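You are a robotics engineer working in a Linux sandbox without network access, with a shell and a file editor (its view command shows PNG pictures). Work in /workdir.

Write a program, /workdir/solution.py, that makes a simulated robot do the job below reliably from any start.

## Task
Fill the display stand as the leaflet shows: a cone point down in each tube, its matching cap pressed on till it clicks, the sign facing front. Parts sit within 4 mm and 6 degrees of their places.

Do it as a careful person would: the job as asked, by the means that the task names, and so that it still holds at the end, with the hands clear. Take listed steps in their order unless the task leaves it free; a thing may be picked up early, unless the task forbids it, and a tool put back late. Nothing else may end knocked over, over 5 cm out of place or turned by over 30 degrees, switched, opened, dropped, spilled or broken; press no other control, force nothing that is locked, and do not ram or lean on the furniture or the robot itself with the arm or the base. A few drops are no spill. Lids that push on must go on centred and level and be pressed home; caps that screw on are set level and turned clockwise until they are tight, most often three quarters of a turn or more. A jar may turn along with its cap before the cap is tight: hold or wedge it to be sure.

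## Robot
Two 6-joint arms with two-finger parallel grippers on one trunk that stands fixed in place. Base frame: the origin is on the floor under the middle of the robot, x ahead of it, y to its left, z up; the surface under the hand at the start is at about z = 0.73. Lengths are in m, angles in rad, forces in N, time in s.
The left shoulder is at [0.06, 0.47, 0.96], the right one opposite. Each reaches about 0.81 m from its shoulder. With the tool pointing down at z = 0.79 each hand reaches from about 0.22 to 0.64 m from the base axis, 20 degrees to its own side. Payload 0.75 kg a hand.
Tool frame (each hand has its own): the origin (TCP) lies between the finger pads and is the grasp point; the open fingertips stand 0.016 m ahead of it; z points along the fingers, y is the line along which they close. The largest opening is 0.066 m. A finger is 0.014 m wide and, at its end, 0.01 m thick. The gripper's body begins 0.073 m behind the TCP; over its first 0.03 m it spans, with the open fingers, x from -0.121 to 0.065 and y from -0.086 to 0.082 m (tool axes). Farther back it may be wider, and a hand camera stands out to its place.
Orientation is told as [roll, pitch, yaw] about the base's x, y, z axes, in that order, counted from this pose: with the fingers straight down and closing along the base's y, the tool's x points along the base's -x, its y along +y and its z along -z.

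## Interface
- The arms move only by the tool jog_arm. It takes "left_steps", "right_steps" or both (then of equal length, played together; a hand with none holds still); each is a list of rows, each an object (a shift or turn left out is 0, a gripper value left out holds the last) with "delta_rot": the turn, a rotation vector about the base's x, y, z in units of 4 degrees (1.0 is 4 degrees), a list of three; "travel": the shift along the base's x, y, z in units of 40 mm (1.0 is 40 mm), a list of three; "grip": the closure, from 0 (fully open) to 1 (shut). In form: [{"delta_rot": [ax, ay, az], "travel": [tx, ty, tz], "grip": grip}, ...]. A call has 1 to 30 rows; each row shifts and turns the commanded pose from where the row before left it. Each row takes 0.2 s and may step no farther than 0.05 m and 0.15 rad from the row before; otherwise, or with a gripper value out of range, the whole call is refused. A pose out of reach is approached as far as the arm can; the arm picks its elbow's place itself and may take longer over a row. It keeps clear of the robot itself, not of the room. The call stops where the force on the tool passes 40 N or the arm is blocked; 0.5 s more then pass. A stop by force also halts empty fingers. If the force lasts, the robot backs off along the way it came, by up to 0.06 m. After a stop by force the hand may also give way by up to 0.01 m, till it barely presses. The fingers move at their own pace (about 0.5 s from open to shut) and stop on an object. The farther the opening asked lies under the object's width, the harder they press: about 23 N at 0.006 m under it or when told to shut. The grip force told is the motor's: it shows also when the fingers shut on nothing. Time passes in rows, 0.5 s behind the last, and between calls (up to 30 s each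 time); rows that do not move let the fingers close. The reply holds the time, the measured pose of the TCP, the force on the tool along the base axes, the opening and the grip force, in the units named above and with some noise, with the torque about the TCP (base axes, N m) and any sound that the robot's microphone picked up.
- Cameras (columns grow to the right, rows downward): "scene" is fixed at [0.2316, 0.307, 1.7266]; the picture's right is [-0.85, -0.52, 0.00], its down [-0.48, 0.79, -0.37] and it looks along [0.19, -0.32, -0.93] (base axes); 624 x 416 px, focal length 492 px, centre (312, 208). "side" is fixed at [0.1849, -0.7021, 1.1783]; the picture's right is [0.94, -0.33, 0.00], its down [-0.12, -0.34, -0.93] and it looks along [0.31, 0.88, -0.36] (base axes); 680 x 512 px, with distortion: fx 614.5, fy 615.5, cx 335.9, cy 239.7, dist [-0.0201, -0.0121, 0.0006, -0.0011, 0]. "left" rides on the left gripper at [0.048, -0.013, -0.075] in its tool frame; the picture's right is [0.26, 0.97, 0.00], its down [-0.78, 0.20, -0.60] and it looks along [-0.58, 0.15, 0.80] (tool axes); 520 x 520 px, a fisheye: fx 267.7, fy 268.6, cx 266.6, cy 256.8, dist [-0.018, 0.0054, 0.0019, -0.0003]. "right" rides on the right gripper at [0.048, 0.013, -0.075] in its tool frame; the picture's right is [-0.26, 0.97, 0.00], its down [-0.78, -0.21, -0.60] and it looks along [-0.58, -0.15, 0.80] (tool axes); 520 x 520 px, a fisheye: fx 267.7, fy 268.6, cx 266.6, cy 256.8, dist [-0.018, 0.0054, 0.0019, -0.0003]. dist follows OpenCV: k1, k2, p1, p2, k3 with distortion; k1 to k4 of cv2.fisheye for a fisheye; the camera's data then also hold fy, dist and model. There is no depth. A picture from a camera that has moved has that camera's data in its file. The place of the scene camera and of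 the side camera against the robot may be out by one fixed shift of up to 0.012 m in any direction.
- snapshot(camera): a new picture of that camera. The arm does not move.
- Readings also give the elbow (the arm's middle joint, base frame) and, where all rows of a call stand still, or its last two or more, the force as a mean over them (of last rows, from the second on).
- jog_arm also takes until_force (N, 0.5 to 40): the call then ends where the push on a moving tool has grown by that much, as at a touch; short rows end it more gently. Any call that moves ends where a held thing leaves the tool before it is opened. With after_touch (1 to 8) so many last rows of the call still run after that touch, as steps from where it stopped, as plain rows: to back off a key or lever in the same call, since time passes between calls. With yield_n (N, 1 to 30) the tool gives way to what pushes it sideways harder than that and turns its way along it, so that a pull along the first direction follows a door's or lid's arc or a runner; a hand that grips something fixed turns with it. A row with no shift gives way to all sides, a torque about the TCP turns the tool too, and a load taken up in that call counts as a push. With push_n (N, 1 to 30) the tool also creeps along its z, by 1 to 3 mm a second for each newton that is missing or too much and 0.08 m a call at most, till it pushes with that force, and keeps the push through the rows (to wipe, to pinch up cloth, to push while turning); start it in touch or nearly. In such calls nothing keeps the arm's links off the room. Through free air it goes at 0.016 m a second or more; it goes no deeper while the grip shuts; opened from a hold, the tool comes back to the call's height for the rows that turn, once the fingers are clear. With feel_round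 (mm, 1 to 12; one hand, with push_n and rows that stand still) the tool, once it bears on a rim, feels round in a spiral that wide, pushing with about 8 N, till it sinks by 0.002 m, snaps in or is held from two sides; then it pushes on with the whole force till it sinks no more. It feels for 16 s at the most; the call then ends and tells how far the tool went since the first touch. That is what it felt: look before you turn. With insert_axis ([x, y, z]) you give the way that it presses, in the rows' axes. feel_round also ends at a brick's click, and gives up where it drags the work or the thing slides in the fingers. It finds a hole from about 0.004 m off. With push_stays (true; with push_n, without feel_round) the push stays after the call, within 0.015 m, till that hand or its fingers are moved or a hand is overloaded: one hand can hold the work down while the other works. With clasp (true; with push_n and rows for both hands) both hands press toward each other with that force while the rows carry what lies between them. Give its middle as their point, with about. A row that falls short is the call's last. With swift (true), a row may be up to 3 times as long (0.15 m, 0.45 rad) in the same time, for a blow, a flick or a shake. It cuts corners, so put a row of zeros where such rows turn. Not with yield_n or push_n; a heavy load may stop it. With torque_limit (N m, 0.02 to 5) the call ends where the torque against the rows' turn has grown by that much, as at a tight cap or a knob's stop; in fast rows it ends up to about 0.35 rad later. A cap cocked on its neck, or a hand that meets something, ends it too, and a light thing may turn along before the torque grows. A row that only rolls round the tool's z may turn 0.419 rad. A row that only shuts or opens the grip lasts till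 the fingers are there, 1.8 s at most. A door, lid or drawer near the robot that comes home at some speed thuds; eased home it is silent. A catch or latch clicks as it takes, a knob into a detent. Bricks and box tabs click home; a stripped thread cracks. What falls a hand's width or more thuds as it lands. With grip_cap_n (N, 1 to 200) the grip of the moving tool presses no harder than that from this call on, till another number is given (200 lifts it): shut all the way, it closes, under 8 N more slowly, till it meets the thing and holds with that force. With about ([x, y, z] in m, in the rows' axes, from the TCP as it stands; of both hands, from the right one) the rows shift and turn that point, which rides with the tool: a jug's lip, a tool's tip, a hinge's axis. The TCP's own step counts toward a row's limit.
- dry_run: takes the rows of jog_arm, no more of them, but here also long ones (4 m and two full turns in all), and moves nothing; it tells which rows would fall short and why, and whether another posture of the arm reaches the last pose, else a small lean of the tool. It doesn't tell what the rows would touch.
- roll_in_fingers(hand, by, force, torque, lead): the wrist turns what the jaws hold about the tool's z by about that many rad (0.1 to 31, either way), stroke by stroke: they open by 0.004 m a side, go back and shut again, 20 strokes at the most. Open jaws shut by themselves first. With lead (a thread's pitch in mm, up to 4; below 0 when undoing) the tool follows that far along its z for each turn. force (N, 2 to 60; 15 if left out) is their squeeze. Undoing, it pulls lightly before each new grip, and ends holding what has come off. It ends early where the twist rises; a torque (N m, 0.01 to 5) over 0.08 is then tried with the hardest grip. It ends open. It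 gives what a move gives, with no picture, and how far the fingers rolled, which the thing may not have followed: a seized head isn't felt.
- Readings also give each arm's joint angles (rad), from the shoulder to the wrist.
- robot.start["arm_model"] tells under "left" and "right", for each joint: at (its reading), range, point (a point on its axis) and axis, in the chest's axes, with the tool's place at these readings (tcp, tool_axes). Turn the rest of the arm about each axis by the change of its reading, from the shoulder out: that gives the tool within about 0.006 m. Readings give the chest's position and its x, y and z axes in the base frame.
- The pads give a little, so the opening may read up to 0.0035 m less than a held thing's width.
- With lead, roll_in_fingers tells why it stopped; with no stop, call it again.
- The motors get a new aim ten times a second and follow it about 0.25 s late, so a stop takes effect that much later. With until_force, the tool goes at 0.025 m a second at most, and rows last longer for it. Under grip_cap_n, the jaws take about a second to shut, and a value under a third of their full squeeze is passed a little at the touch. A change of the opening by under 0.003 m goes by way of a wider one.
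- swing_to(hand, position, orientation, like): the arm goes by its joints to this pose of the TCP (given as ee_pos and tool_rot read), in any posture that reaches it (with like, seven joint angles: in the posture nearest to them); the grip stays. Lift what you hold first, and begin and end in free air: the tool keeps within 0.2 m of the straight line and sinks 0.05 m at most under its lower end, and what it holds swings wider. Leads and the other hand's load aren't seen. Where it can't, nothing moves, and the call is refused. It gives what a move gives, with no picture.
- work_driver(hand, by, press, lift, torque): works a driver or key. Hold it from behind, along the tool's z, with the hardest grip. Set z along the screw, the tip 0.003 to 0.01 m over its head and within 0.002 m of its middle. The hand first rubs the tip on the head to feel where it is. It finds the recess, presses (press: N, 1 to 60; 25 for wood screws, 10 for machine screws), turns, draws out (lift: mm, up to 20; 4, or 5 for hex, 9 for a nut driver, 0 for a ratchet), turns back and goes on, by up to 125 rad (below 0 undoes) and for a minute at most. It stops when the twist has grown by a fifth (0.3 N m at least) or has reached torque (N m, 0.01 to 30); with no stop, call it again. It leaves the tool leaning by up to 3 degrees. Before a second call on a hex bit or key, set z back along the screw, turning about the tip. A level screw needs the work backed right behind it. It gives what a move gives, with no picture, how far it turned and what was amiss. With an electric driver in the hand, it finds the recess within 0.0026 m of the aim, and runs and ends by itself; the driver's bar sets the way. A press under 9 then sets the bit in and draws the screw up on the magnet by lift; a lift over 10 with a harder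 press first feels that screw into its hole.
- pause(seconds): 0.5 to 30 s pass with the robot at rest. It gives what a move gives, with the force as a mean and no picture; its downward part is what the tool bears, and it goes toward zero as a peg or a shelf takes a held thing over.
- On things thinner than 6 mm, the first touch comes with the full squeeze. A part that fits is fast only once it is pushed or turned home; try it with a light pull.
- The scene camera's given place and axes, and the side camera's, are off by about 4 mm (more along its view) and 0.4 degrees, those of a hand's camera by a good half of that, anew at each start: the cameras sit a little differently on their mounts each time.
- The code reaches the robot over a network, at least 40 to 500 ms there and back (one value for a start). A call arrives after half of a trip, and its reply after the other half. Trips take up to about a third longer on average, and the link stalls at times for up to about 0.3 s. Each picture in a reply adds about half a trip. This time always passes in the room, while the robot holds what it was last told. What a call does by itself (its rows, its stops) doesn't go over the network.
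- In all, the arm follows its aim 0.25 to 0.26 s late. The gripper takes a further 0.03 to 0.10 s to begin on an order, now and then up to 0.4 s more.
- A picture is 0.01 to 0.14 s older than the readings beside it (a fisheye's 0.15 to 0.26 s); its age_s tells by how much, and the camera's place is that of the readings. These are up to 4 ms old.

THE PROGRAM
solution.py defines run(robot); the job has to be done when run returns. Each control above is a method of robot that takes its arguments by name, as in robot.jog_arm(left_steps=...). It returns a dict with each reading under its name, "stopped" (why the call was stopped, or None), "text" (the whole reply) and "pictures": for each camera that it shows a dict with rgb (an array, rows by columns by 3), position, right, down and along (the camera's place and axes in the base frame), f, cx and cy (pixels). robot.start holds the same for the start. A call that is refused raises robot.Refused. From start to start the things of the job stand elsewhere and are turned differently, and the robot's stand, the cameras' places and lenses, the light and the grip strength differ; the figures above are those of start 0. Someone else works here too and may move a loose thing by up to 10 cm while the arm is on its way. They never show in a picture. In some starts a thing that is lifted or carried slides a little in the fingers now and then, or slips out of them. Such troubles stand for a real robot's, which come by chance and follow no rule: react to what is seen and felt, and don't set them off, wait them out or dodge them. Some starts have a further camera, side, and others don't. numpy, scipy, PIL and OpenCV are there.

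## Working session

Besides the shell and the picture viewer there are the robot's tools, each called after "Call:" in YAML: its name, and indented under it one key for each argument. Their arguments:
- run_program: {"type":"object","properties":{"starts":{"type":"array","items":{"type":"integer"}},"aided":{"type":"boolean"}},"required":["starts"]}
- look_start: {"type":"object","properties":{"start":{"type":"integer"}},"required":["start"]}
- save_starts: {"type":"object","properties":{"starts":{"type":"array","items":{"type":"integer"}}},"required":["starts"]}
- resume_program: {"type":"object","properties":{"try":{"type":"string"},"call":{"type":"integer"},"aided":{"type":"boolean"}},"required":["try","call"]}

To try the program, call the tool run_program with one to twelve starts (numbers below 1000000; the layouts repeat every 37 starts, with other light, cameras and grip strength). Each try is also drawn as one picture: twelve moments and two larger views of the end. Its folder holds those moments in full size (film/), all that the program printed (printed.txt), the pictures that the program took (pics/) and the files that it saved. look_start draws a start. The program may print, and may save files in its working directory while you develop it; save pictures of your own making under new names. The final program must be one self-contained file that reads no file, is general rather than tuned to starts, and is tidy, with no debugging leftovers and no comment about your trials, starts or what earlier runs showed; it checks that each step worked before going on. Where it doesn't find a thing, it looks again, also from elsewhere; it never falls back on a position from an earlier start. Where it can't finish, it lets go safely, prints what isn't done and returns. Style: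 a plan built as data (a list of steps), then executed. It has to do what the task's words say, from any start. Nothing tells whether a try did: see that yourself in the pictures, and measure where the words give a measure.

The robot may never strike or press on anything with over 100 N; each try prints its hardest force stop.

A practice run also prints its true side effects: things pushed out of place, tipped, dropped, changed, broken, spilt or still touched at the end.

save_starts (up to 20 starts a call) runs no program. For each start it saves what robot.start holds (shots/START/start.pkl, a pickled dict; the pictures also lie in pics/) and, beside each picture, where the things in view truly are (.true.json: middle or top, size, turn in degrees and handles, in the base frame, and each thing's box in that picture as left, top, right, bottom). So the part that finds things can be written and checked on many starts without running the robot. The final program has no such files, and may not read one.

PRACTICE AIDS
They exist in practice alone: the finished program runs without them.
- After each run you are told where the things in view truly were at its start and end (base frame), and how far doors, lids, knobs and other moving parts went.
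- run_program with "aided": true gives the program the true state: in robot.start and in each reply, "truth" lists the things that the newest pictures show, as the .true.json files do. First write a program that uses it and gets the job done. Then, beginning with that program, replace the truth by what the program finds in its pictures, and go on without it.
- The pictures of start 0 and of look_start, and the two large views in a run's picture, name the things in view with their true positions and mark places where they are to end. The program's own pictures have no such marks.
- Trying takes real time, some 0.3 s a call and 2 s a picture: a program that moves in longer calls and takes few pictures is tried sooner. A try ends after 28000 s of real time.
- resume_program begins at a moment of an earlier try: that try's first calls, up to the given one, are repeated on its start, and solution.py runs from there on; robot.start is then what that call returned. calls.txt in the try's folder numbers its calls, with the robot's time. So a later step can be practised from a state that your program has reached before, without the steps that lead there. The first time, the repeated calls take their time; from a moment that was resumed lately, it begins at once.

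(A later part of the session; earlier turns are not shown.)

```bash
cd /workdir && cat src/f_find.py src/g_arm.py
```

```text
from e_world import *  # DEV

# ----------------------------------------------------------- finding things
#
# A picture is redrawn as seen from straight above, once for each level at which a shape has marks.
# The marks (edges and patches of colour) are then tried at every place and turn.

CELL = 0.0025
WORK_AREA = np.array([(0.16, -0.5), (0.9, 0.56)])
HUES = {"green": 2.41, "brown": 0.47, "yellow": 0.98, "pink": -0.52}
GREYS = {"slate": (-0.55, 0.35), "paper": (0.25, 0.55), "white": (0.3, 1.5)}
COLOURS = ("brown", "white", "pink")
PINCHED = np.array([0.001, 0.0003, 0.001, 0.01, 0.03, 0])
SLID = np.array([0.003, 0.0003, 0.006, 0.01, 0.05, 0])


def likeness(tones, colour):
    """How well tones match a named colour, from 0 to 1."""
    red, green, blue = np.moveaxis(tones, -1, 0)
    a, b = red - (green + blue) / 2, 0.866 * (green - blue)
    light = (red + green + blue) / 3
    if colour == "dark":
        return np.clip(-light / 0.5, 0, 1)
    grey = 1 / (1 + (a * a + b * b) / 0.14 ** 2)
    if colour in HUES:
        return (1 - grey) * np.exp(-np.square(wrap(np.arctan2(b, a) - HUES[colour]) / 0.45))
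    level, spread = GREYS[colour]
    return grey * np.exp(-np.square((light - level) / spread))


def colour_at(view, P):
    """The name of the colour that most of these points show, or None."""
    P = P[view.clear(P)]
    if len(P) == 0:
        return None
    tones = view.tones_at(P)
    votes = {colour: np.median(likeness(tones, colour)) for colour in COLOURS}
    best = max(votes, key=votes.get)
    return best if votes[best] > 0.35 else None


def print_share(view, sign, side):
    """The share of one of the sign's faces that is darker than what lies round it."""
    x, z = np.meshgrid(np.arange(-0.038, 0.0385, 0.0005), np.arange(0.012, 0.0385, 0.0005))
    P = apply(sign.pose(), np.dstack([x, np.full_like(x, side * 0.0015), z]))
    light = view.tones_at(P).mean(-1)
    return float(np.mean((cv2.morphologyEx(light, cv2.MORPH_CLOSE, np.ones((15, 15))) - light > 0.1) & view.clear(P)))


class Charts:
    """What a view shows over an area of the table, level by level, apart from the bodies that are known."""

    def __init__(self, view, area):
        self.view, self.charts = view, {}
        self.grid = np.stack(np.meshgrid(*(np.arange(a, b, CELL) for a, b in area.T), indexing="ij"), -1)
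        self.taken = view.mask.copy()
        for body in view.world.bodies:
            P = apply(inv(view.camera()) @ body.pose(), body.shape.skin)
            if P[:, 2].min() > 0:
                cv2.fillConvexPoly(self.taken, cv2.convexHull(view.picture.pixels(P).astype(np.int32)), 1)

    def chart(self, level, feature):
        """The match with a colour's name, or with an edge's direction in twelfths of a half turn."""
        if level not in self.charts:
            P = np.dstack([self.grid, np.full(self.grid.shape[:2], TABLE + level)])
            px = self.view.picture.project(self.view.camera(), P).astype(np.float32)
            tones = read_at(self.view.tones, px)
            slopes = [cv2.Sobel(tones, -1, *order, scale=0.125) for order in ((0, 1), (1, 0))]
            clear = in_frame(self.view.picture, px) & (read_at(self.taken, px) == 0)
            self.charts[level] = {"tones": tones, "slopes": slopes, "clear": clear}
        known = self.charts[level]
        if feature not in known:
            known[feature] = np.where(known["clear"], self.match(known, feature), 0.2).astype(np.float32)
        return known[feature]

    @staticmethod
    def match(known, feature):
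        if feature == "white":
            light = known["tones"].mean(-1)
            above = light - cv2.morphologyEx(light, cv2.MORPH_OPEN, np.ones((15, 15)))
            return likeness(known["tones"], feature) * np.clip(above / 0.08, 0, 1)
        if isinstance(feature, str):
            return likeness(known["tones"], feature)
        c, s = np.float32([np.cos(feature * np.pi / 12), np.sin(feature * np.pi / 12)])
        dx, dy = known["slopes"]
        across, along = np.square(c * dy - s * dx).mean(-1), np.square(c * dx + s * dy).mean(-1)
        return across / (across + 2 * along + 0.03 ** 2)


def search(view, edges, patches, turns, area=WORK_AREA, count=3):
    """The best (score, pose) for marks that stand on the table within an area."""
    points = np.concatenate([edges[:, 0]] + [P for _, P in patches])
    pad = int(np.linalg.norm(points[:, :2], axis=1).max() / CELL) + 2
    charts = Charts(view, area + pad * CELL * np.array([[-1], [1]]))
    rows, columns = np.array(charts.grid.shape[:2]) - 2 * pad

    def mean(P, features):
        total = np.zeros((rows, columns), np.float32)
        for (x, y, z), feature in zip(P, features):
            i, j = pad + round(x / CELL), pad + round(y / CELL)
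            total += charts.chart(round(z / 0.004) * 0.004, feature)[i:i + rows, j:j + columns]
        return total / len(P)

    edges = edges[::1 + len(edges) // 100]
    best, best_turn = np.zeros((2, rows, columns), np.float32)
    for turn in turns:
        T = flat_pose(0, 0, turn, 0)
        turned = moved(T, edges)
        directions = np.round(np.arctan2(turned[:, 1, 1], turned[:, 1, 0]) * 12 / np.pi).astype(int) % 12
        score = mean(turned[:, 0], directions.tolist())
        for colour, P in patches:
            score *= np.sqrt(mean(apply(T, P), [colour] * len(P)))
        best_turn[score > best] = turn
        best = np.maximum(best, score)
    peaks = np.argwhere((best == ndimage.maximum_filter(best, 7)) & (best > 0.1))
    peaks = peaks[np.argsort(-best[tuple(peaks.T)])[:count]]
    return [(float(best[i, j]), flat_pose(*charts.grid[i + pad, j + pad], best_turn[i, j], TABLE)) for i, j in peaks]


def marks(body):
    """The edges, patches and turns by which a body that stands on the table is sought."""
    shape = body.shape
    if shape is CAP:
        top = CAP.height * UP
        return ring(top, CAP.r_top, n=24), [(body.colour, ring(top, 0.006, n=8)[:, 0])] * 2, [0.0]
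    return shape.top_edges, shape.patches, np.arange(0, 2 * np.pi / shape.symmetry, np.pi / 36)


def around(point, radius):
    return np.clip(point[:2] + [[-radius], [radius]], *WORK_AREA)


def find(view, body, area=WORK_AREA):
    """Seek a lost body in a view and put it where its outline fits best; of like turns, in the one nearest to its last."""
    world, round_, last_seen = view.world, body.shape is CAP, body.last_seen
    yaw = 0.0 if last_seen is None else yaw_of(last_seen)

    def attempt(T):
        turn = 0.0 if round_ else yaw + wrap(body.shape.symmetry * (yaw_of(T) - yaw)) / body.shape.symmetry
        body.put(None, flat_pose(*T[:2, 3], turn, TABLE), [0.05, 0.05, 0, 0, 0, 0 if round_ else 0.3])
        world.pin(view, body, (0.004, 0.05))
        return world.sight(view, body)

    rated = []
    for score, T in search(view, *marks(body), area):
        if view.is_fixed and any(np.linalg.norm(T[:2, 3] - spot[:2]) < 0.02 for spot in body.not_at):
            continue
        state = world.x.copy(), world.P.copy()
        sighting = attempt(T)
        rated.append((score * sighting.share * (len(sighting.hits) >= 15), T))
        trace("find", name=body.name, score=score, share=sighting.share, n=len(sighting.hits), T=T)  # DEV
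        world.x, world.P = state
    body.lose()
    body.last_seen = last_seen
    rating, T = max(rated, key=lambda r: r[0], default=(0, None))
    if rating > (0.45 if round_ else 0.24):
        world.accept(attempt(T))
    return body.known


def hold(hand, part, local, doubt):
    part.put(hand, local, doubt, pivot=apply(inv(local), PINCH))


def track(view, part):
    """Measure how a held part lies in the fingers, where it may have slid or swung since it was last seen."""
    world, hand, was = view.world, part.parent, part.local_pose()
    state, kept = (world.x, world.P), (part.local, part.pivot)
    best = world.sight(view, part)
    trace("sight", name=part.name, sighting=best, slot=part.slot)  # DEV
    bar = best.score + 3
    for swing in (0, 0.1, -0.1, 0.25, -0.25, 0.4, -0.4, 0.6, -0.6, 0.8, -0.8, 1.05, -1.05):
        if best.quality > (0.92 if abs(swing) < 0.2 else 0.75) and swing:
            break
        world.x, world.P = (array.copy() for array in state)
        R = rot([0, swing, 0])
        hold(hand, part, pose(R, PINCH - R @ PINCH) @ was, SLID)
        hold(hand, part, part.local_pose(world.sight(view, part).x), PINCHED)
        sighting = world.sight(view, part)
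        score = sighting.score - 10 * abs(swing)
        if score > bar and sighting.quality > 0.65:
            best, kept, bar = sighting, (part.local, part.pivot), score
            trace("sight", name=f"SLID {(gap(was, part.local_pose(best.x)) * 1000).round()} " + part.name, sighting=best, slot=part.slot)  # DEV
    (world.x, world.P), (part.local, part.pivot) = state, kept
    if best.quality > 0.55:
        world.accept(best)
    return best.quality > 0.55
from f_find import *  # DEV

# ------------------------------------------------------------------ moving
#
# A joint stays put till its aim leaves a band of friction, and then trails the aim by the band's edge.
# The aims are given with that lag added; the lag is learnt from where the joints come to rest.

RESTING_LAG = np.array([0.0, -0.024, -0.006, 0.0, 0.0, 0.0])
COMMAND_DOUBT = np.array([0.003, 0.003, 0.005, 0.006, 0.01, 0.006])
STIFFNESS = np.array([100.0, 250.0, 225.0, 15.0, 37.0, 10.0])
ROW_SHIFT, ROW_TURN = 0.048, 0.145
FAST, SLOW, CREEP = 0.03, 0.008, 0.003


def extent(way):
    """The length of a shift and turn, the turn counted at the end of a lever."""
    return max(np.linalg.norm(way[:3]), 0.2 * np.linalg.norm(way[3:]), 1e-6)


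def eased(length, step):
    """The shares of a way after each row, slowing toward its end."""
    shares, left = [], length
    while left > 0:
        left = left - min(step, left / 2) if left > min(step, CREEP) else 0.0
        shares.append(1 - left / length)
    return np.array(shares)


class Trouble(Exception):
    """A step did not go as planned."""


class Arm:
    def __init__(self, robot, world, side):
        self.robot, self.world, self.side, self.hand = robot, world, side, world.hands[side]
        self.take(robot.start)
        self.command = forward(side, self.hand.q + RESTING_LAG)
        self.way = np.zeros(6)
        self.trim = np.zeros(12)
        self.trim_cov = np.diag(np.r_[COMMAND_DOUBT, [0.002] * 6, [0.001] * 6] ** 2)

    def take(self, reply):
        """Keep the readings of a reply."""
        side = self.side
        angles = joints_from_reading(side, reply[side + "_joint angles"])
        R = Rotation.from_euler("xyz", reply[side + "_tool_rot"]).as_matrix() @ TOOL_DOWN
        self.read_pose(pose(R, reply[side + "_ee_pos"]), angles)
        self.hand.opening = reply[side + "_grip_width"]
        self.squeeze = reply[side + "_gripper_force"]
        self.reply = reply

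    def read_pose(self, T, near):
        q = inverse(self.side, T, near)
        self.hand.read(q if q is not None and np.abs(q - near).max() < 0.05 else near)

    def look(self):
        picture = Picture(self.robot.snapshot(camera=self.side)["pictures"][self.side])
        self.read_pose(picture.T @ inv(CAMERA_MOUNT[self.side]), self.hand.q)
        self.hand.wander()
        trace("look", arm=self, picture=picture)  # DEV
        return HandView(self.hand, picture)

    def lag(self, q, way):
        torque = weight_torques(self.side, q)
        middle = [0, -0.0076 - 0.0024 * torque[1], -0.006, -0.01 * torque[3], -0.005 * torque[4], 0]
        half = [0.0026, 0.0102 + 0.0012 * torque[1], 0.005, 0.003, 0.004, 0.004]
        return middle + self.trim[:6] + way * (half + self.trim[6:])

    def learn(self, distance):
        """Narrow the commanded pose and the lags from where the joints have come to rest."""
        q = self.hand.q
        aims = inverse(self.side, self.command, q)
        if aims is None:
            return
        self.trim_cov[6:12, 6:12] += np.eye(6) * 0.001 ** 2 * min(distance / 0.1, 2.0)
        H = np.hstack([-np.linalg.pinv(jacobian(self.side, q), 1e-2), np.eye(6), np.diag(self.way)])
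        miss = aims - q - self.lag(q, self.way)
        noise = np.where(np.abs(self.way) > 0.99, [0.001, 0.0015, 0.002, 0.003, 0.003, 0.003], 0.03)
        gain = np.linalg.solve(H @ self.trim_cov @ H.T + np.diag(noise ** 2), H @ self.trim_cov).T
        change = gain @ miss
        self.trim_cov -= gain @ H @ self.trim_cov
        self.command, self.trim = nudged(self.command, change[:6]), self.trim + change[6:]

    def play(self, commands, grip=None, **options):
        """Send commanded poses as rows."""
        rows = []
        for T in commands:
            way = gap(self.command, T)
            n = int(max(np.linalg.norm(way[:3]) / ROW_SHIFT, np.linalg.norm(way[3:]) / ROW_TURN)) + 1
            row = {"travel": (way[:3] / n / 0.04).tolist(), "delta_rot": (np.degrees(way[3:]) / n / 4).tolist()}
            rows += [row if grip is None else {**row, "grip": float(np.clip(grip, 0, 1))}] * n
            self.command = T
        for k in range(0, len(rows), 30):
            try:
                self.take(self.robot.jog_arm(**{self.side + "_steps": rows[k:k + 30]}, **options))
            except self.robot.Refused as refusal:
                self.forget_command()
                raise Trouble(f"a move was refused: {refusal}") from refusal
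            trace("jog", arm=self, rows=rows[k:k + 30], options=options)  # DEV
            if self.reply["stopped"]:
                self.forget_command()
                raise Trouble("the arm was stopped: " + self.reply["stopped"])

    def forget_command(self):
        self.way = np.zeros(6)
        self.command = forward(self.side, self.hand.q + self.lag(self.hand.q, self.way))
        self.trim_cov[:6, :6] += np.diag((3 * COMMAND_DOUBT) ** 2)

    def straight_path(self, goals, steps):
        """Joint readings, a row apart, along straight lines through true tool poses."""
        path = [self.hand.q]
        for goal, step in zip(goals, np.broadcast_to(steps, len(goals))):
            end = self.hand.joints_for(goal, path[-1])
            if end is None:
                raise Trouble("a pose is out of reach")
            start = forward(self.side, path[-1])
            way = gap(start, forward(self.side, end))
            for share in eased(extent(way), step):
                path.append(inverse(self.side, nudged(start, way * share), path[-1]))
                if path[-1] is None:
                    raise Trouble("the way leads out of reach")

    def arched_path(self, goal, arch):
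        """Joint readings, a row apart, that go evenly to a true tool pose while the shoulder rises and falls."""
        start, end = self.hand.q, self.hand.joints_for(goal)
        if end is None:
            raise Trouble("a pose is out of reach")
        t = np.linspace(0, np.pi, 30)
        path = start + np.outer(1 - np.cos(t), end - start) / 2
        path[:, 1] -= arch * np.sin(t)
        path[:, 4] = np.minimum(path[:, 4] + arch * np.sin(t) * np.cos(path[:, 3]).clip(0), JOINT_HIGH[4] - 0.05)
        poses = [forward(self.side, q) for q in path]
        along = np.cumsum([0] + [extent(gap(A, B)) for A, B in zip(poses, poses[1:])])
        marks = along[-1] * np.r_[0, eased(along[-1], FAST)]
        return np.column_stack([np.interp(marks, along, angles) for angles in path.T])

    def follow(self, path, opening=None, touching=False):
        """Take the joints along a path. With touching, the tool may be held short of its end."""
        commands = []
        for before, q in zip(path, path[1:]):
            way = np.clip(0.9 * self.way + (q - before) / 0.001, -1, 1)
            if np.abs(way - self.way).max() > 1.2:
                commands.append(forward(self.side, before + self.lag(before, way)))
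            commands.append(forward(self.side, q + self.lag(q, way)))
            self.way = way
        self.play(commands, None if opening is None else 1 - opening / FULL_OPENING)
        miss = gap(forward(self.side, path[-1]), forward(self.side, self.hand.q))
        trace("move", arm=self, miss=miss, touching=touching)  # DEV
        if touching:
            return
        if extent(miss) > 0.02:
            self.forget_command()
            raise Trouble("the arm fell short")
        self.learn(np.linalg.norm(np.diff(path, axis=0), axis=1).sum() / 2)

    def move(self, *goals, step=FAST, **how):
        """Go straight through true tool poses; step is the length of a row, one for all or one for each."""
        self.follow(self.straight_path(goals, step), **how)

    def settle(self, goal, tolerance):
        """Come to rest this near to a true tool pose, as far as friction allows."""
        for _ in range(3):
            if extent(gap(goal, self.hand.pose())) < tolerance:
                return
            self.move(goal, step=CREEP)

    def give(self, point):
        """How far a point that rides with the tool goes aside for each length that a load lifts it."""
        J = jacobian(self.side, self.hand.q)
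        J = J[:3] + np.cross(J[3:].T, point - self.hand.pose()[:3, 3]).T
        way = J @ (J[2] / STIFFNESS)
        return way * [1, 1, 0] / max(way[2], np.linalg.norm(way[:2]))

    def press(self, T, point, forces):
        """Bear down on a point with these forces, a row each, aiming the joints so that the tool keeps the pose T."""
        q = self.hand.joints_for(T, self.hand.q)
        J = jacobian(self.side, q)
        torque = J.T @ np.r_[-UP, np.cross(point - T[:3, 3], -UP)]
        self.way = np.clip(np.linalg.lstsq(J, np.r_[-UP, 0, 0, 0], rcond=1e-2)[0] / 0.5, -1, 1)
        self.play([forward(self.side, q + self.lag(q, self.way) + force * torque / STIFFNESS) for force in forces])

    def jaws(self, opening, force=None):
        options = {} if force is None else {"grip_cap_n": force}
        self.play([self.command], 1 - opening / FULL_OPENING, **options)
```

```bash
cd /workdir && cat src/h_plan.py src/i_cell.py
```

```text
from g_arm import *  # DEV

# ---------------------------------------------------------------- planning

PLATFORM_EDGE, PLATFORM_TOP = 0.18, 0.857
SAFE_LOW = np.array([-2.0, -1.7, -1.05, -2.7, 0.2, -2.98])
SAFE_HIGH = np.array([2.0, 1.17, 1.48, 2.7, 2.16, 2.98])
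SPARE = np.array([0.0, 0.06, 0.16, 0.1, 0.08, 0.12])
ALL_WAYS = unit([way for way in itertools.product((-1, 0, 1), repeat=3) if any(way)])
SPINS = np.radians(np.arange(-180, 180, 12))
TILTS = np.radians(np.arange(-60, 85, 5))
MEETING_POINT = np.array([0.38, 0.0, 1.02])


@dataclass(frozen=True)
class Grip:
    """How a kind of part is held: the pinch's depth under its top, the jaws' force and their openings."""
    depth: float
    force: float
    to_take: float
    to_let_go: float


GRIPS = {TUBE: Grip(0.014, 20, 0.033, 0.033), CONE: Grip(0.010, 6, 0.028, 0.028),
         CAP: Grip(0.002, 200, 0.038, 0.038), SIGN: Grip(0.006, 200, 0.02, 0.012)}


def grasp(shape, spin, tilt, aside=0.0, lower=0.0):
    """A tool pose, in a part's axes, that pinches it."""
    R = tool_axes(spin, tilt)
    return pose(R, np.array([aside, 0, shape.height - GRIPS[shape].depth - lower]) - R @ PINCH)


def tilt_cost(tilt):
    """The camera sees a held part's foot best when the fingers tilt a little away from it."""
    return 1.5 * (tilt - 0.25) ** 2 + (1.0 if tilt < -0.01 else 0.0)


@lru_cache
def grasps(shape, spare=False):
    """(cost, grasp) pairs for a kind of part, the best first; spare ones only serve to hand it over."""
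    if shape is SIGN:
        ways = [(tilt_cost(tilt) / 3, grasp(SIGN, spin, tilt, aside))
                for tilt in TILTS[6:-2] for spin in (0, np.pi) for aside in (-0.038, 0, 0.038)]
    else:
        ways = [(tilt_cost(tilt), grasp(shape, 0, tilt)) for tilt in TILTS]
    if spare and shape in (TUBE, CONE):
        ways += [(1.0, grasp(shape, 0, tilt, lower=0.05)) for tilt in np.radians(np.arange(50, 140, 10))]
    return sorted(ways, key=lambda way: way[0])


def spun(T, spin):
    return T @ flat_pose(0, 0, spin, 0)


def spins(shape, T):
    """The turns about its own axis that leave a part at T the same, with the jaws closing level."""
    return (0.0,) if shape is SIGN else SPINS if T[2, 2] > 0.9 else (0.0, np.pi)


def backed(T, distance):
    return T @ pose(None, -distance * UP)


class Hull:
    """A convex piece, grown by a padding."""

    def __init__(self, corners, padding=0.0):
        hull = ConvexHull(corners)
        self.corners, self.padding = corners[hull.vertices], padding
        self.normals = np.r_[np.unique(hull.equations[:, :3].round(2), axis=0), ALL_WAYS]
        self.reach = (self.corners @ self.normals.T).max(0) + padding
        self.wire = np.concatenate([np.linspace(corners[a], corners[b], 6) for a, b, _ in hull.simplices])

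    def distance(self, P):
        near = P[np.all((P > self.corners.min(0) - 0.04) & (P < self.corners.max(0) + 0.04), 1)]
        return (near @ self.normals.T - self.reach).max(1).min(initial=0.04)


@lru_cache
def hand_solid(opening):
    """The hand's hulls; those away from the fingertips are less well known."""
    return [Hull(corners, padding) for corners, padding in zip(hand_hulls(opening), [0, 0, 0.002, 0.002] + [0.004] * 5)]


def loaded(shape, local):
    """The hulls of a hand with a part in it."""
    return hand_solid(round(shape.width(inv(local)), 3)) + [Hull(apply(local, shape.skin))]


def wire(T, hulls):
    return apply(T, np.concatenate([hull.wire for hull in hulls]))


def lowest(T, hulls):
    return min(apply(T, hull.corners)[:, 2].min() - hull.padding for hull in hulls)


class Room:
    """The things that an arm has to keep clear of."""

    def __init__(self, world, but=(), more=np.zeros((0, 3))):
        bodies = [b for b in world.bodies if not isinstance(b.parent, Hand)]
        self.points = np.concatenate([more] + [apply(b.pose(), b.shape.skin) for b in bodies if b not in but])
        self.ceiling = max([TABLE + 0.125] + [b.top[2] for b in bodies if b.shape is not LEAFLET]) + 0.014

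    def raised(self, T, hulls):
        """A tool pose lifted till the hulls can pass over everything."""
        return shifted(T, max(self.ceiling - lowest(T, hulls), 0) * UP)

    def clearance(self, side, q, T, hulls):
        _, places, read = chain(side, q)
        P = apply(inv(T), self.points)
        P = P[np.linalg.norm(P - [0, 0, -0.07], axis=1) < 0.24]
        edges, forearm = wire(read, hulls), np.linspace(places[2], places[4], 8)
        return min(min(hull.distance(P) for hull in hulls), lowest(T, hulls) - TABLE + 0.004,
                   np.maximum(edges[:, 0] - PLATFORM_EDGE, edges[:, 2] - PLATFORM_TOP).min(),
                   np.linalg.norm(self.points[::7, None] - forearm, axis=-1).min(initial=1.0) - 0.045)

    def squeeze_cost(self, hand, T, hulls, least):
        room = self.clearance(hand.side, rough_joints(hand, T), T, hulls)
        return np.inf if room < least else 3 * max(1 - (room - least) / 0.008, 0) ** 2

    def cheapest(self, hand, poses, hulls, load, limit, margin=1.0):
        """The cost and index of the best of some tool poses, from which the hand must also be able to rise with a load."""
        costs = [posture_cost(hand, T, margin) for T in poses]
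        best = limit, None
        for k in np.argsort(costs):
            if costs[k] >= best[0]:
                break
            cost = max(costs[k], posture_cost(hand, self.raised(poses[k], load), margin))
            if cost < best[0]:
                cost += self.squeeze_cost(hand, poses[k], hulls, least=0.003 * margin)
            if cost < best[0]:
                best = cost, k
        return best if best[1] is not None else (np.inf, None)


def rough_joints(hand, T):
    if np.linalg.norm(T[:3, 3] - HAND_LENGTH * T[:3, 2] - SHOULDER[hand.side]) > 0.6:
        return None
    q = inverse(hand.side, T)
    return None if q is None else q - hand.world.x[hand.offsets]


def posture_cost(hand, T, margin=1.0):
    """Low where the wrist is untwisted and well bent and the elbow is not stretched; plans keep a margin to spare."""
    q = rough_joints(hand, T)
    if q is None or np.any(q < SAFE_LOW + margin * SPARE) or np.any(q > SAFE_HIGH - margin * SPARE):
        return np.inf
    return 0.2 * q[3] ** 2 + 0.1 * q[5] ** 2 + 6 * max(0.65 - q[4], 0) ** 2 + 5 * max(-0.55 - q[2], 0) ** 2


def plan_taking(room, hand, part, G, limit=np.inf):
    """The cost of taking a part by a grasp, and that grasp in its best spin about the part."""
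    T, shape = part.pose(), part.shape
    options = [flat_pose(0, 0, spin, 0) @ G for spin in spins(shape, T)]
    cost, k = room.cheapest(hand, [T @ G for G in options], hand_solid(GRIPS[shape].to_take), loaded(shape, inv(G)), limit)
    return cost, None if k is None else options[k]


def plan_placing(room, hand, shape, G, targets, limit=np.inf, margin=1.0):
    """The cost of the best (cost, pose) target for a part held by a grasp, with its index and the part's spin in it."""
    best = np.inf, None, None
    for index, (extra, target) in enumerate(targets):
        options = spins(shape, target)
        cost, k = room.cheapest(hand, [spun(target, spin) @ G for spin in options], hand_solid(GRIPS[shape].to_let_go),
                                loaded(shape, inv(G)), min(limit, best[0]) - extra, margin)
        if k is not None:
            best = cost + extra, index, options[k]
    return best


def plan_carry(room, part, targets, limit=np.inf):
    """The cost of the best way for one hand to bring a part to a target, and that way: [(hand, grasp)]."""
    if isinstance(part.parent, Hand):
        G = inv(part.local_pose())
        return plan_placing(room, part.parent, part.shape, G, targets, limit, margin=0.0)[0], [(part.parent, G)]
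    best = np.inf, None
    for (cost, G), hand in itertools.product(grasps(part.shape), part.world.hands.values()):
        if cost >= limit:
            break
        taking, G = plan_taking(room, hand, part, G, limit - cost)
        if G is not None:
            cost += taking + plan_placing(room, hand, part.shape, G, targets, limit - cost - taking)[0]
            if cost < limit:
                limit, best = cost, (cost, [(hand, G)])
    return best


def approach(hand, T):
    """The poses by which a hand comes to T in a hand-over; the first gives its camera a view from aside."""
    return [T @ pose(None, [0, SIDE[hand.side] * aside, -back]) for aside, back in ((0.05, 0.07), (0, 0.035), (0, 0))]


def hands_apart(shape, A, taker, B, margin):
    """Whether two hands keep clear of each other while one comes to a part by the grasp B and the other leaves A."""
    if np.linalg.norm(apply(A, PINCH) - apply(B, PINCH)) < 0.03 or A[:3, 2] @ B[:3, 2] > 0.65 - 0.05 * margin:
        return False
    hulls = hand_solid(GRIPS[shape].to_take)
    for first, second in [(A, T) for T in approach(taker, B)[::-1]] + [(backed(A, back), B) for back in (0.035, 0.07)]:
        edges = wire(inv(first) @ second, hulls)
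        if any(hull.distance(edges) < 0.005 + 0.004 * margin for hull in hulls):
            return False
    return True


def plan_meeting(shape, giver, A, taker, B, margin=1.0):
    """The cost of a hand-over in the air between the arms, the part's pose in it and the taker's grasp."""
    best = np.inf, None, None
    for spin in (0.0,) if shape is SIGN else np.arange(4) * np.pi / 2:
        G = flat_pose(0, 0, spin, 0) @ B
        if not hands_apart(shape, A, taker, G, margin):
            continue
        across = unit(A[:3, 2] - G[:3, 2]) * SIDE[giver.side]
        aside = unit(np.cross(across, [0.3, 0.5, 0.8]))
        axes, middle = np.array([aside, across, np.cross(aside, across)]), (apply(A, PINCH) + apply(G, PINCH)) / 2
        for turn in SPINS:
            R = rot([0, turn, 0]) @ axes
            T = pose(R, MEETING_POINT - R @ middle)
            cost = posture_cost(giver, T @ A, margin)
            if cost < best[0]:
                cost += posture_cost(taker, T @ G, margin) + 0.5 * (2 + T[2, :3] @ (A[:3, 2] + G[:3, 2]))
            if cost < best[0] and (posture_cost(giver, backed(T @ A, 0.07), margin)
                                   + posture_cost(taker, approach(taker, T @ G)[0], margin) < np.inf):
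                best = cost, T, G
    return best


def plan_relay(room, part, targets, limit=np.inf):
    """The cost of the best way to bring a part to a target by one or two hand-overs, and its (hand, grasp) pairs."""
    shape = part.shape
    options = [(cost, hand, G) for cost, G in grasps(shape, True) for hand in part.world.hands.values()]
    if isinstance(part.parent, Hand):
        routes = [(0.0, [(part.parent, inv(part.local_pose()))])]
    else:
        taken = [(cost, hand, *plan_taking(room, hand, part, G)) for cost, hand, G in options]
        routes = [(cost + more, [(hand, G)]) for cost, hand, more, G in taken if G is not None]
    ends = [(cost + plan_placing(room, hand, shape, G, targets)[0], hand, G)
            for cost, G in grasps(shape) for hand in part.world.hands.values()]
    ends = sorted((end for end in ends if end[0] < limit), key=lambda end: end[0])

    def handed_on(routes, takers):
        longer, routes = [], sorted(routes, key=lambda route: route[0])
        for cost, hand, G in takers:
            for so_far, route in routes:
                more, _, B = plan_meeting(shape, *route[-1], hand, G) if route[-1][0] is not hand else (np.inf, None, None)
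                if B is not None:
                    longer.append((so_far + cost + more + 1, route + [(hand, B)]))
                    break
        return longer

    ends = [end for hand in part.world.hands.values() for end in [end for end in ends if end[1] is hand][:4]]
    found = handed_on(routes, ends) or handed_on(handed_on(routes, options), ends)
    return min(found, key=lambda route: route[0], default=(np.inf, None))


def plan_view(room, hand, point, far, turn=0.0, tilt=0.0):
    """A tool pose above everything, about this far from a point, from which the camera has it in view; or None."""
    toward, hulls = point - SHOULDER[hand.side], hand_solid(FULL_OPENING)
    best = np.inf, None
    for more, off in itertools.product(np.radians(np.arange(0, 70, 7)), (0, -0.35, 0.35, -0.7, 0.7)):
        R = tool_axes(np.arctan2(toward[1], toward[0]) + turn + off, tilt + more)
        T = room.raised(pose(R, point - R @ [0, 0, far]), hulls)
        cost = more + 2 * abs(off) + posture_cost(hand, T)
        if cost < best[0]:
            cost += room.squeeze_cost(hand, T, hulls, least=0.015)
        if cost < best[0]:
            best = cost, T
    return best[1]


def plan_route(room, arm, goal, hulls):
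    """A joint path to a true tool pose that keeps the hulls over everything, or as high as they are at its ends."""
    hand = arm.hand
    floor = min(room.ceiling, lowest(hand.pose(), hulls), lowest(goal, hulls)) - 0.004
    for arch in (0.0, 0.04, 0.08, 0.14, 0.22, 0.32, 0.45):
        path = arm.arched_path(goal, arch)
        poses = [hand.pose(q=q) for q in path]
        if all(lowest(T, hulls) > floor and room.clearance(hand.side, q, T, hulls) > 0.004 for q, T in zip(path, poses)):
            return path
    raise Trouble("there is no clear way")
from h_plan import *  # DEV

# ------------------------------------------------- getting about and looking

PARK = {side: pose(TOOL_DOWN, [0.25, -0.47 * SIDE[side], 1.03]) for side in SIDE}
LOOKOUTS = [(0.42, 0.15), (0.45, -0.15), (0.3, 0.3), (0.26, 0.1), (0.58, 0.25), (0.3, -0.25), (0.6, -0.1), (0.3, -0.05)]
SEATED = np.array([0.0004, 0.0004, 0.0005, 0.012, 0.012, 0])
NUDGED = np.array([0.0007, 0.0007, 0, 0, 0, 0.008])
SHOVED = np.array([0.005, 0.005, 0, 0, 0, 0.05])


class Cell:
    """The robot and the things on its table."""

    def __init__(self, robot):
        self.robot = robot
        self.world = world = World()
        self.arms = {side: Arm(robot, world, side) for side in SIDE}
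        self.cameras = {name: world.allot([0.008] * 3 + [0.005] * 3)
                        for name in ("scene", "side") if name in robot.start["pictures"]}
        self.stand, self.leaflet = Body(world, "stand", STAND), Body(world, "leaflet", LEAFLET)
        self.cone_rack, self.tube_rack = Body(world, "cone rack", CONE_RACK), Body(world, "tube rack", TUBE_RACK)
        self.holder = Body(world, "sign holder", SIGN_HOLDER)
        self.blocks = [self.stand, self.cone_rack, self.tube_rack, self.holder]
        self.parts = [Body(world, colour + " cap", CAP, colour) for colour in COLOURS * 2]
        for rack, name, shape in ((self.tube_rack, "tube", TUBE), (self.cone_rack, "cone", CONE), (self.holder, "sign", SIGN)):
            for seat in rack.shape.seats:
                self.parts.append(Body(world, name, shape))
                self.parts[-1].put(rack, pose(None, seat), SEATED)
        self.colours = None

    def other(self, arm):
        return next(other for other in self.arms.values() if other is not arm)

    def held(self, arm):
        return next((part for part in self.parts if part.parent is arm.hand), None)

    def hulls(self, arm):
        part = self.held(arm)
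        return loaded(part.shape, part.local_pose()) if part else hand_solid(round(arm.hand.opening, 3))

    def rise(self, arm):
        T = arm.hand.pose()
        high = Room(self.world).raised(T, self.hulls(arm))
        if high[2, 3] > T[2, 3] + 0.003:
            arm.move(high)

    def cross(self, arm, goal, opening=None):
        """Rise, and cross over everything to a tool pose."""
        other = self.other(arm)
        self.rise(arm)
        room = Room(self.world, more=wire(other.hand.pose(), self.hulls(other)))
        arm.follow(plan_route(room, arm, goal, self.hulls(arm)), opening=opening)

    def park(self, arm):
        if extent(gap(PARK[arm.side], arm.hand.pose())) > 0.06:
            self.cross(arm, PARK[arm.side])

    def park_both(self):
        for arm in sorted(self.arms.values(), key=lambda arm: SIDE[arm.side] * arm.hand.pose()[1, 3]):
            self.park(arm)

    def travel(self, arm, goal, opening=None):
        """Cross to a tool pose once the other arm has made way."""
        self.park(self.other(arm))
        self.cross(arm, goal, opening)

    def check(self, view, body, least, samples=20):
        """Narrow a body's place by a view. False where it isn't there, None where too little of it is in view."""
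        sighting = self.world.sight(view, body)
        trace("sight", name=body.name, sighting=sighting, slot=body.slot)  # DEV
        if len(sighting.hits) < samples:
            return None
        if sighting.share < least or sighting.surprise > 5:
            return False
        self.world.accept(sighting)
        return True

    def observe(self, arm, focus=None):
        """Take a picture with a hand's camera and correct it by the blocks nearby; the focus has to be in its place."""
        view = arm.look()
        eye = view.camera()[:3, 3]
        for block in sorted(self.blocks, key=lambda b: b is not focus):
            if not block.known or (block is not focus and np.linalg.norm(block.foot - eye) > 0.3):
                continue
            if self.check(view, block, 0.7, samples=40) is False and block is focus:
                self.world.loosen(block, SHOVED)
                if not self.check(view, block, 0.7):
                    self.refind(view, block)
        return view

    def refind(self, view, body):
        """Seek a body near the place that it has gone from."""
        was = body.foot
        body.lose()
        body.not_at.append(was)
        find(view, body, around(was, 0.13))
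        raise Trouble(f"the {body.name} is not where it was")

    def view_of(self, arm, point, far, turn=0.0, tilt=0.0, focus=None):
        """A picture of a point from about this far; None where the arm can't get one."""
        T = plan_view(Room(self.world), arm.hand, point, far, turn, tilt)
        if T is None:
            return None
        self.travel(arm, T, opening=None if self.held(arm) else FULL_OPENING)
        return self.observe(arm, focus)

    def nearer_arm(self, point):
        return self.arms["left" if point[1] > 0 else "right"]

    def views(self):
        """Pictures of the table: from the fixed cameras with the arms parked, then from the hands' lookouts."""
        self.park_both()
        for name, slot in self.cameras.items():
            view = View(self.world, Picture(self.robot.snapshot(camera=name)["pictures"][name]), slot)
            trace("room", view=view)  # DEV
            for block in self.blocks:
                if block.known:
                    self.check(view, block, 0.7)
            yield view
        for spot in LOOKOUTS:
            view = self.view_of(self.nearer_arm(spot), np.r_[spot, TABLE], 0.28)
            if view:
                yield view

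    def seek(self, bodies, enough=all):
        """Look about till all (or any) of these bodies are known."""
        views = self.views()
        while not enough(body.known for body in bodies):
            view = next(views, None)
            if view is None:
                raise Trouble("not found: " + ", ".join(body.name for body in bodies if not body.known))
            for body in bodies:
                if not body.known:
                    find(view, body)

    def survey(self):
        """Find everything on the table and read the leaflet's plan of the stand."""
        needed = self.blocks[:3] + [self.leaflet, self.holder]
        for view in self.views():
            for body in needed + [part for part in self.parts if part.shape is CAP]:
                if not body.known:
                    find(view, body)
            if self.leaflet.known and not self.colours:
                spots = LEAFLET.dots[:, None] + 0.003 * ALL_WAYS
                colours = [colour_at(view, apply(self.leaflet.pose(), P)) for P in spots]
                self.colours = colours if all(colours.count(colour) == 2 for colour in COLOURS) else None
            if self.colours and all(body.known for body in needed):
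                return
        raise Trouble("not found: " + (", ".join(body.name for body in needed if not body.known) or "the leaflet's plan"))

    def calibrate(self, side):
        """Learn how far an arm's readings are out, from views of the stand."""
        arm, seen = self.arms[side], 0
        for far, turn, tilt in ((0.2, 0, 0.1), (0.15, 0.5, 0.3), (0.13, -0.4, 0.5), (0.2, 0.3, 0.0), (0.16, -0.2, 0.2)):
            view = self.view_of(arm, self.stand.top, far, turn, tilt, focus=self.stand)
            if view and seen == 0:
                self.world.accept(self.world.sight_fingers(view))
            seen += view is not None
            if seen == 3:
                return
        raise Trouble(f"the {side} hand can't get a view of the stand")

    def sort_cones(self):
        """Tell the colours of the cones in their rack."""
        cones, rack = [part for part in self.parts if part.shape is CONE], self.cone_rack
        for turn, tilt in ((0, 0.3), (0.6, 0.4), (-0.6, 0.4)):
            view = self.view_of(self.nearer_arm(rack.foot), rack.top + 0.04 * UP, 0.15, turn, tilt, focus=rack)
            for cone in cones if view else ():
                P = apply(cone.pose(), np.outer(np.linspace(0.06, 0.1, 9), UP))
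                cone.colour = colour_at(view, P[~self.world.hidden(view.camera()[:3, 3], P, but=(cone,))]) or cone.colour
            if all(sum(cone.colour == colour for cone in cones) == 2 for colour in COLOURS):
                return
        raise Trouble("the cones' colours can't be told")

    def read_sign(self):
        """Turn the sign's own axes so that its printed face is the front (-y)."""
        sign, prints = self.parts[-1], {}
        arm = self.nearer_arm(sign.foot)
        toward = sign.foot - SHOULDER[arm.side]
        turn = wrap(2 * (yaw_of(sign.pose()) + np.pi / 2 - np.arctan2(toward[1], toward[0]))) / 2
        for more, tilt in ((0, 0.6), (-np.pi * np.sign(turn), 0.0)):
            view = self.view_of(arm, sign.top, 0.1, turn + more, tilt, focus=self.holder)
            if view and self.check(view, sign, 0.55):
                side = np.sign(apply(inv(sign.pose()), view.camera()[:3, 3])[1])
                prints[side] = print_share(view, sign, side)
                trace("note", text=f"print {side} {prints[side]:.3f}")  # DEV
                if prints[side] > 0.05:
                    break
        if not prints:
            raise Trouble("the sign's faces can't be seen")
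        if prints.get(1, 0.02) > prints.get(-1, 0.02):
            sign.put(sign.parent, spun(sign.local_pose(), np.pi), SEATED)
```

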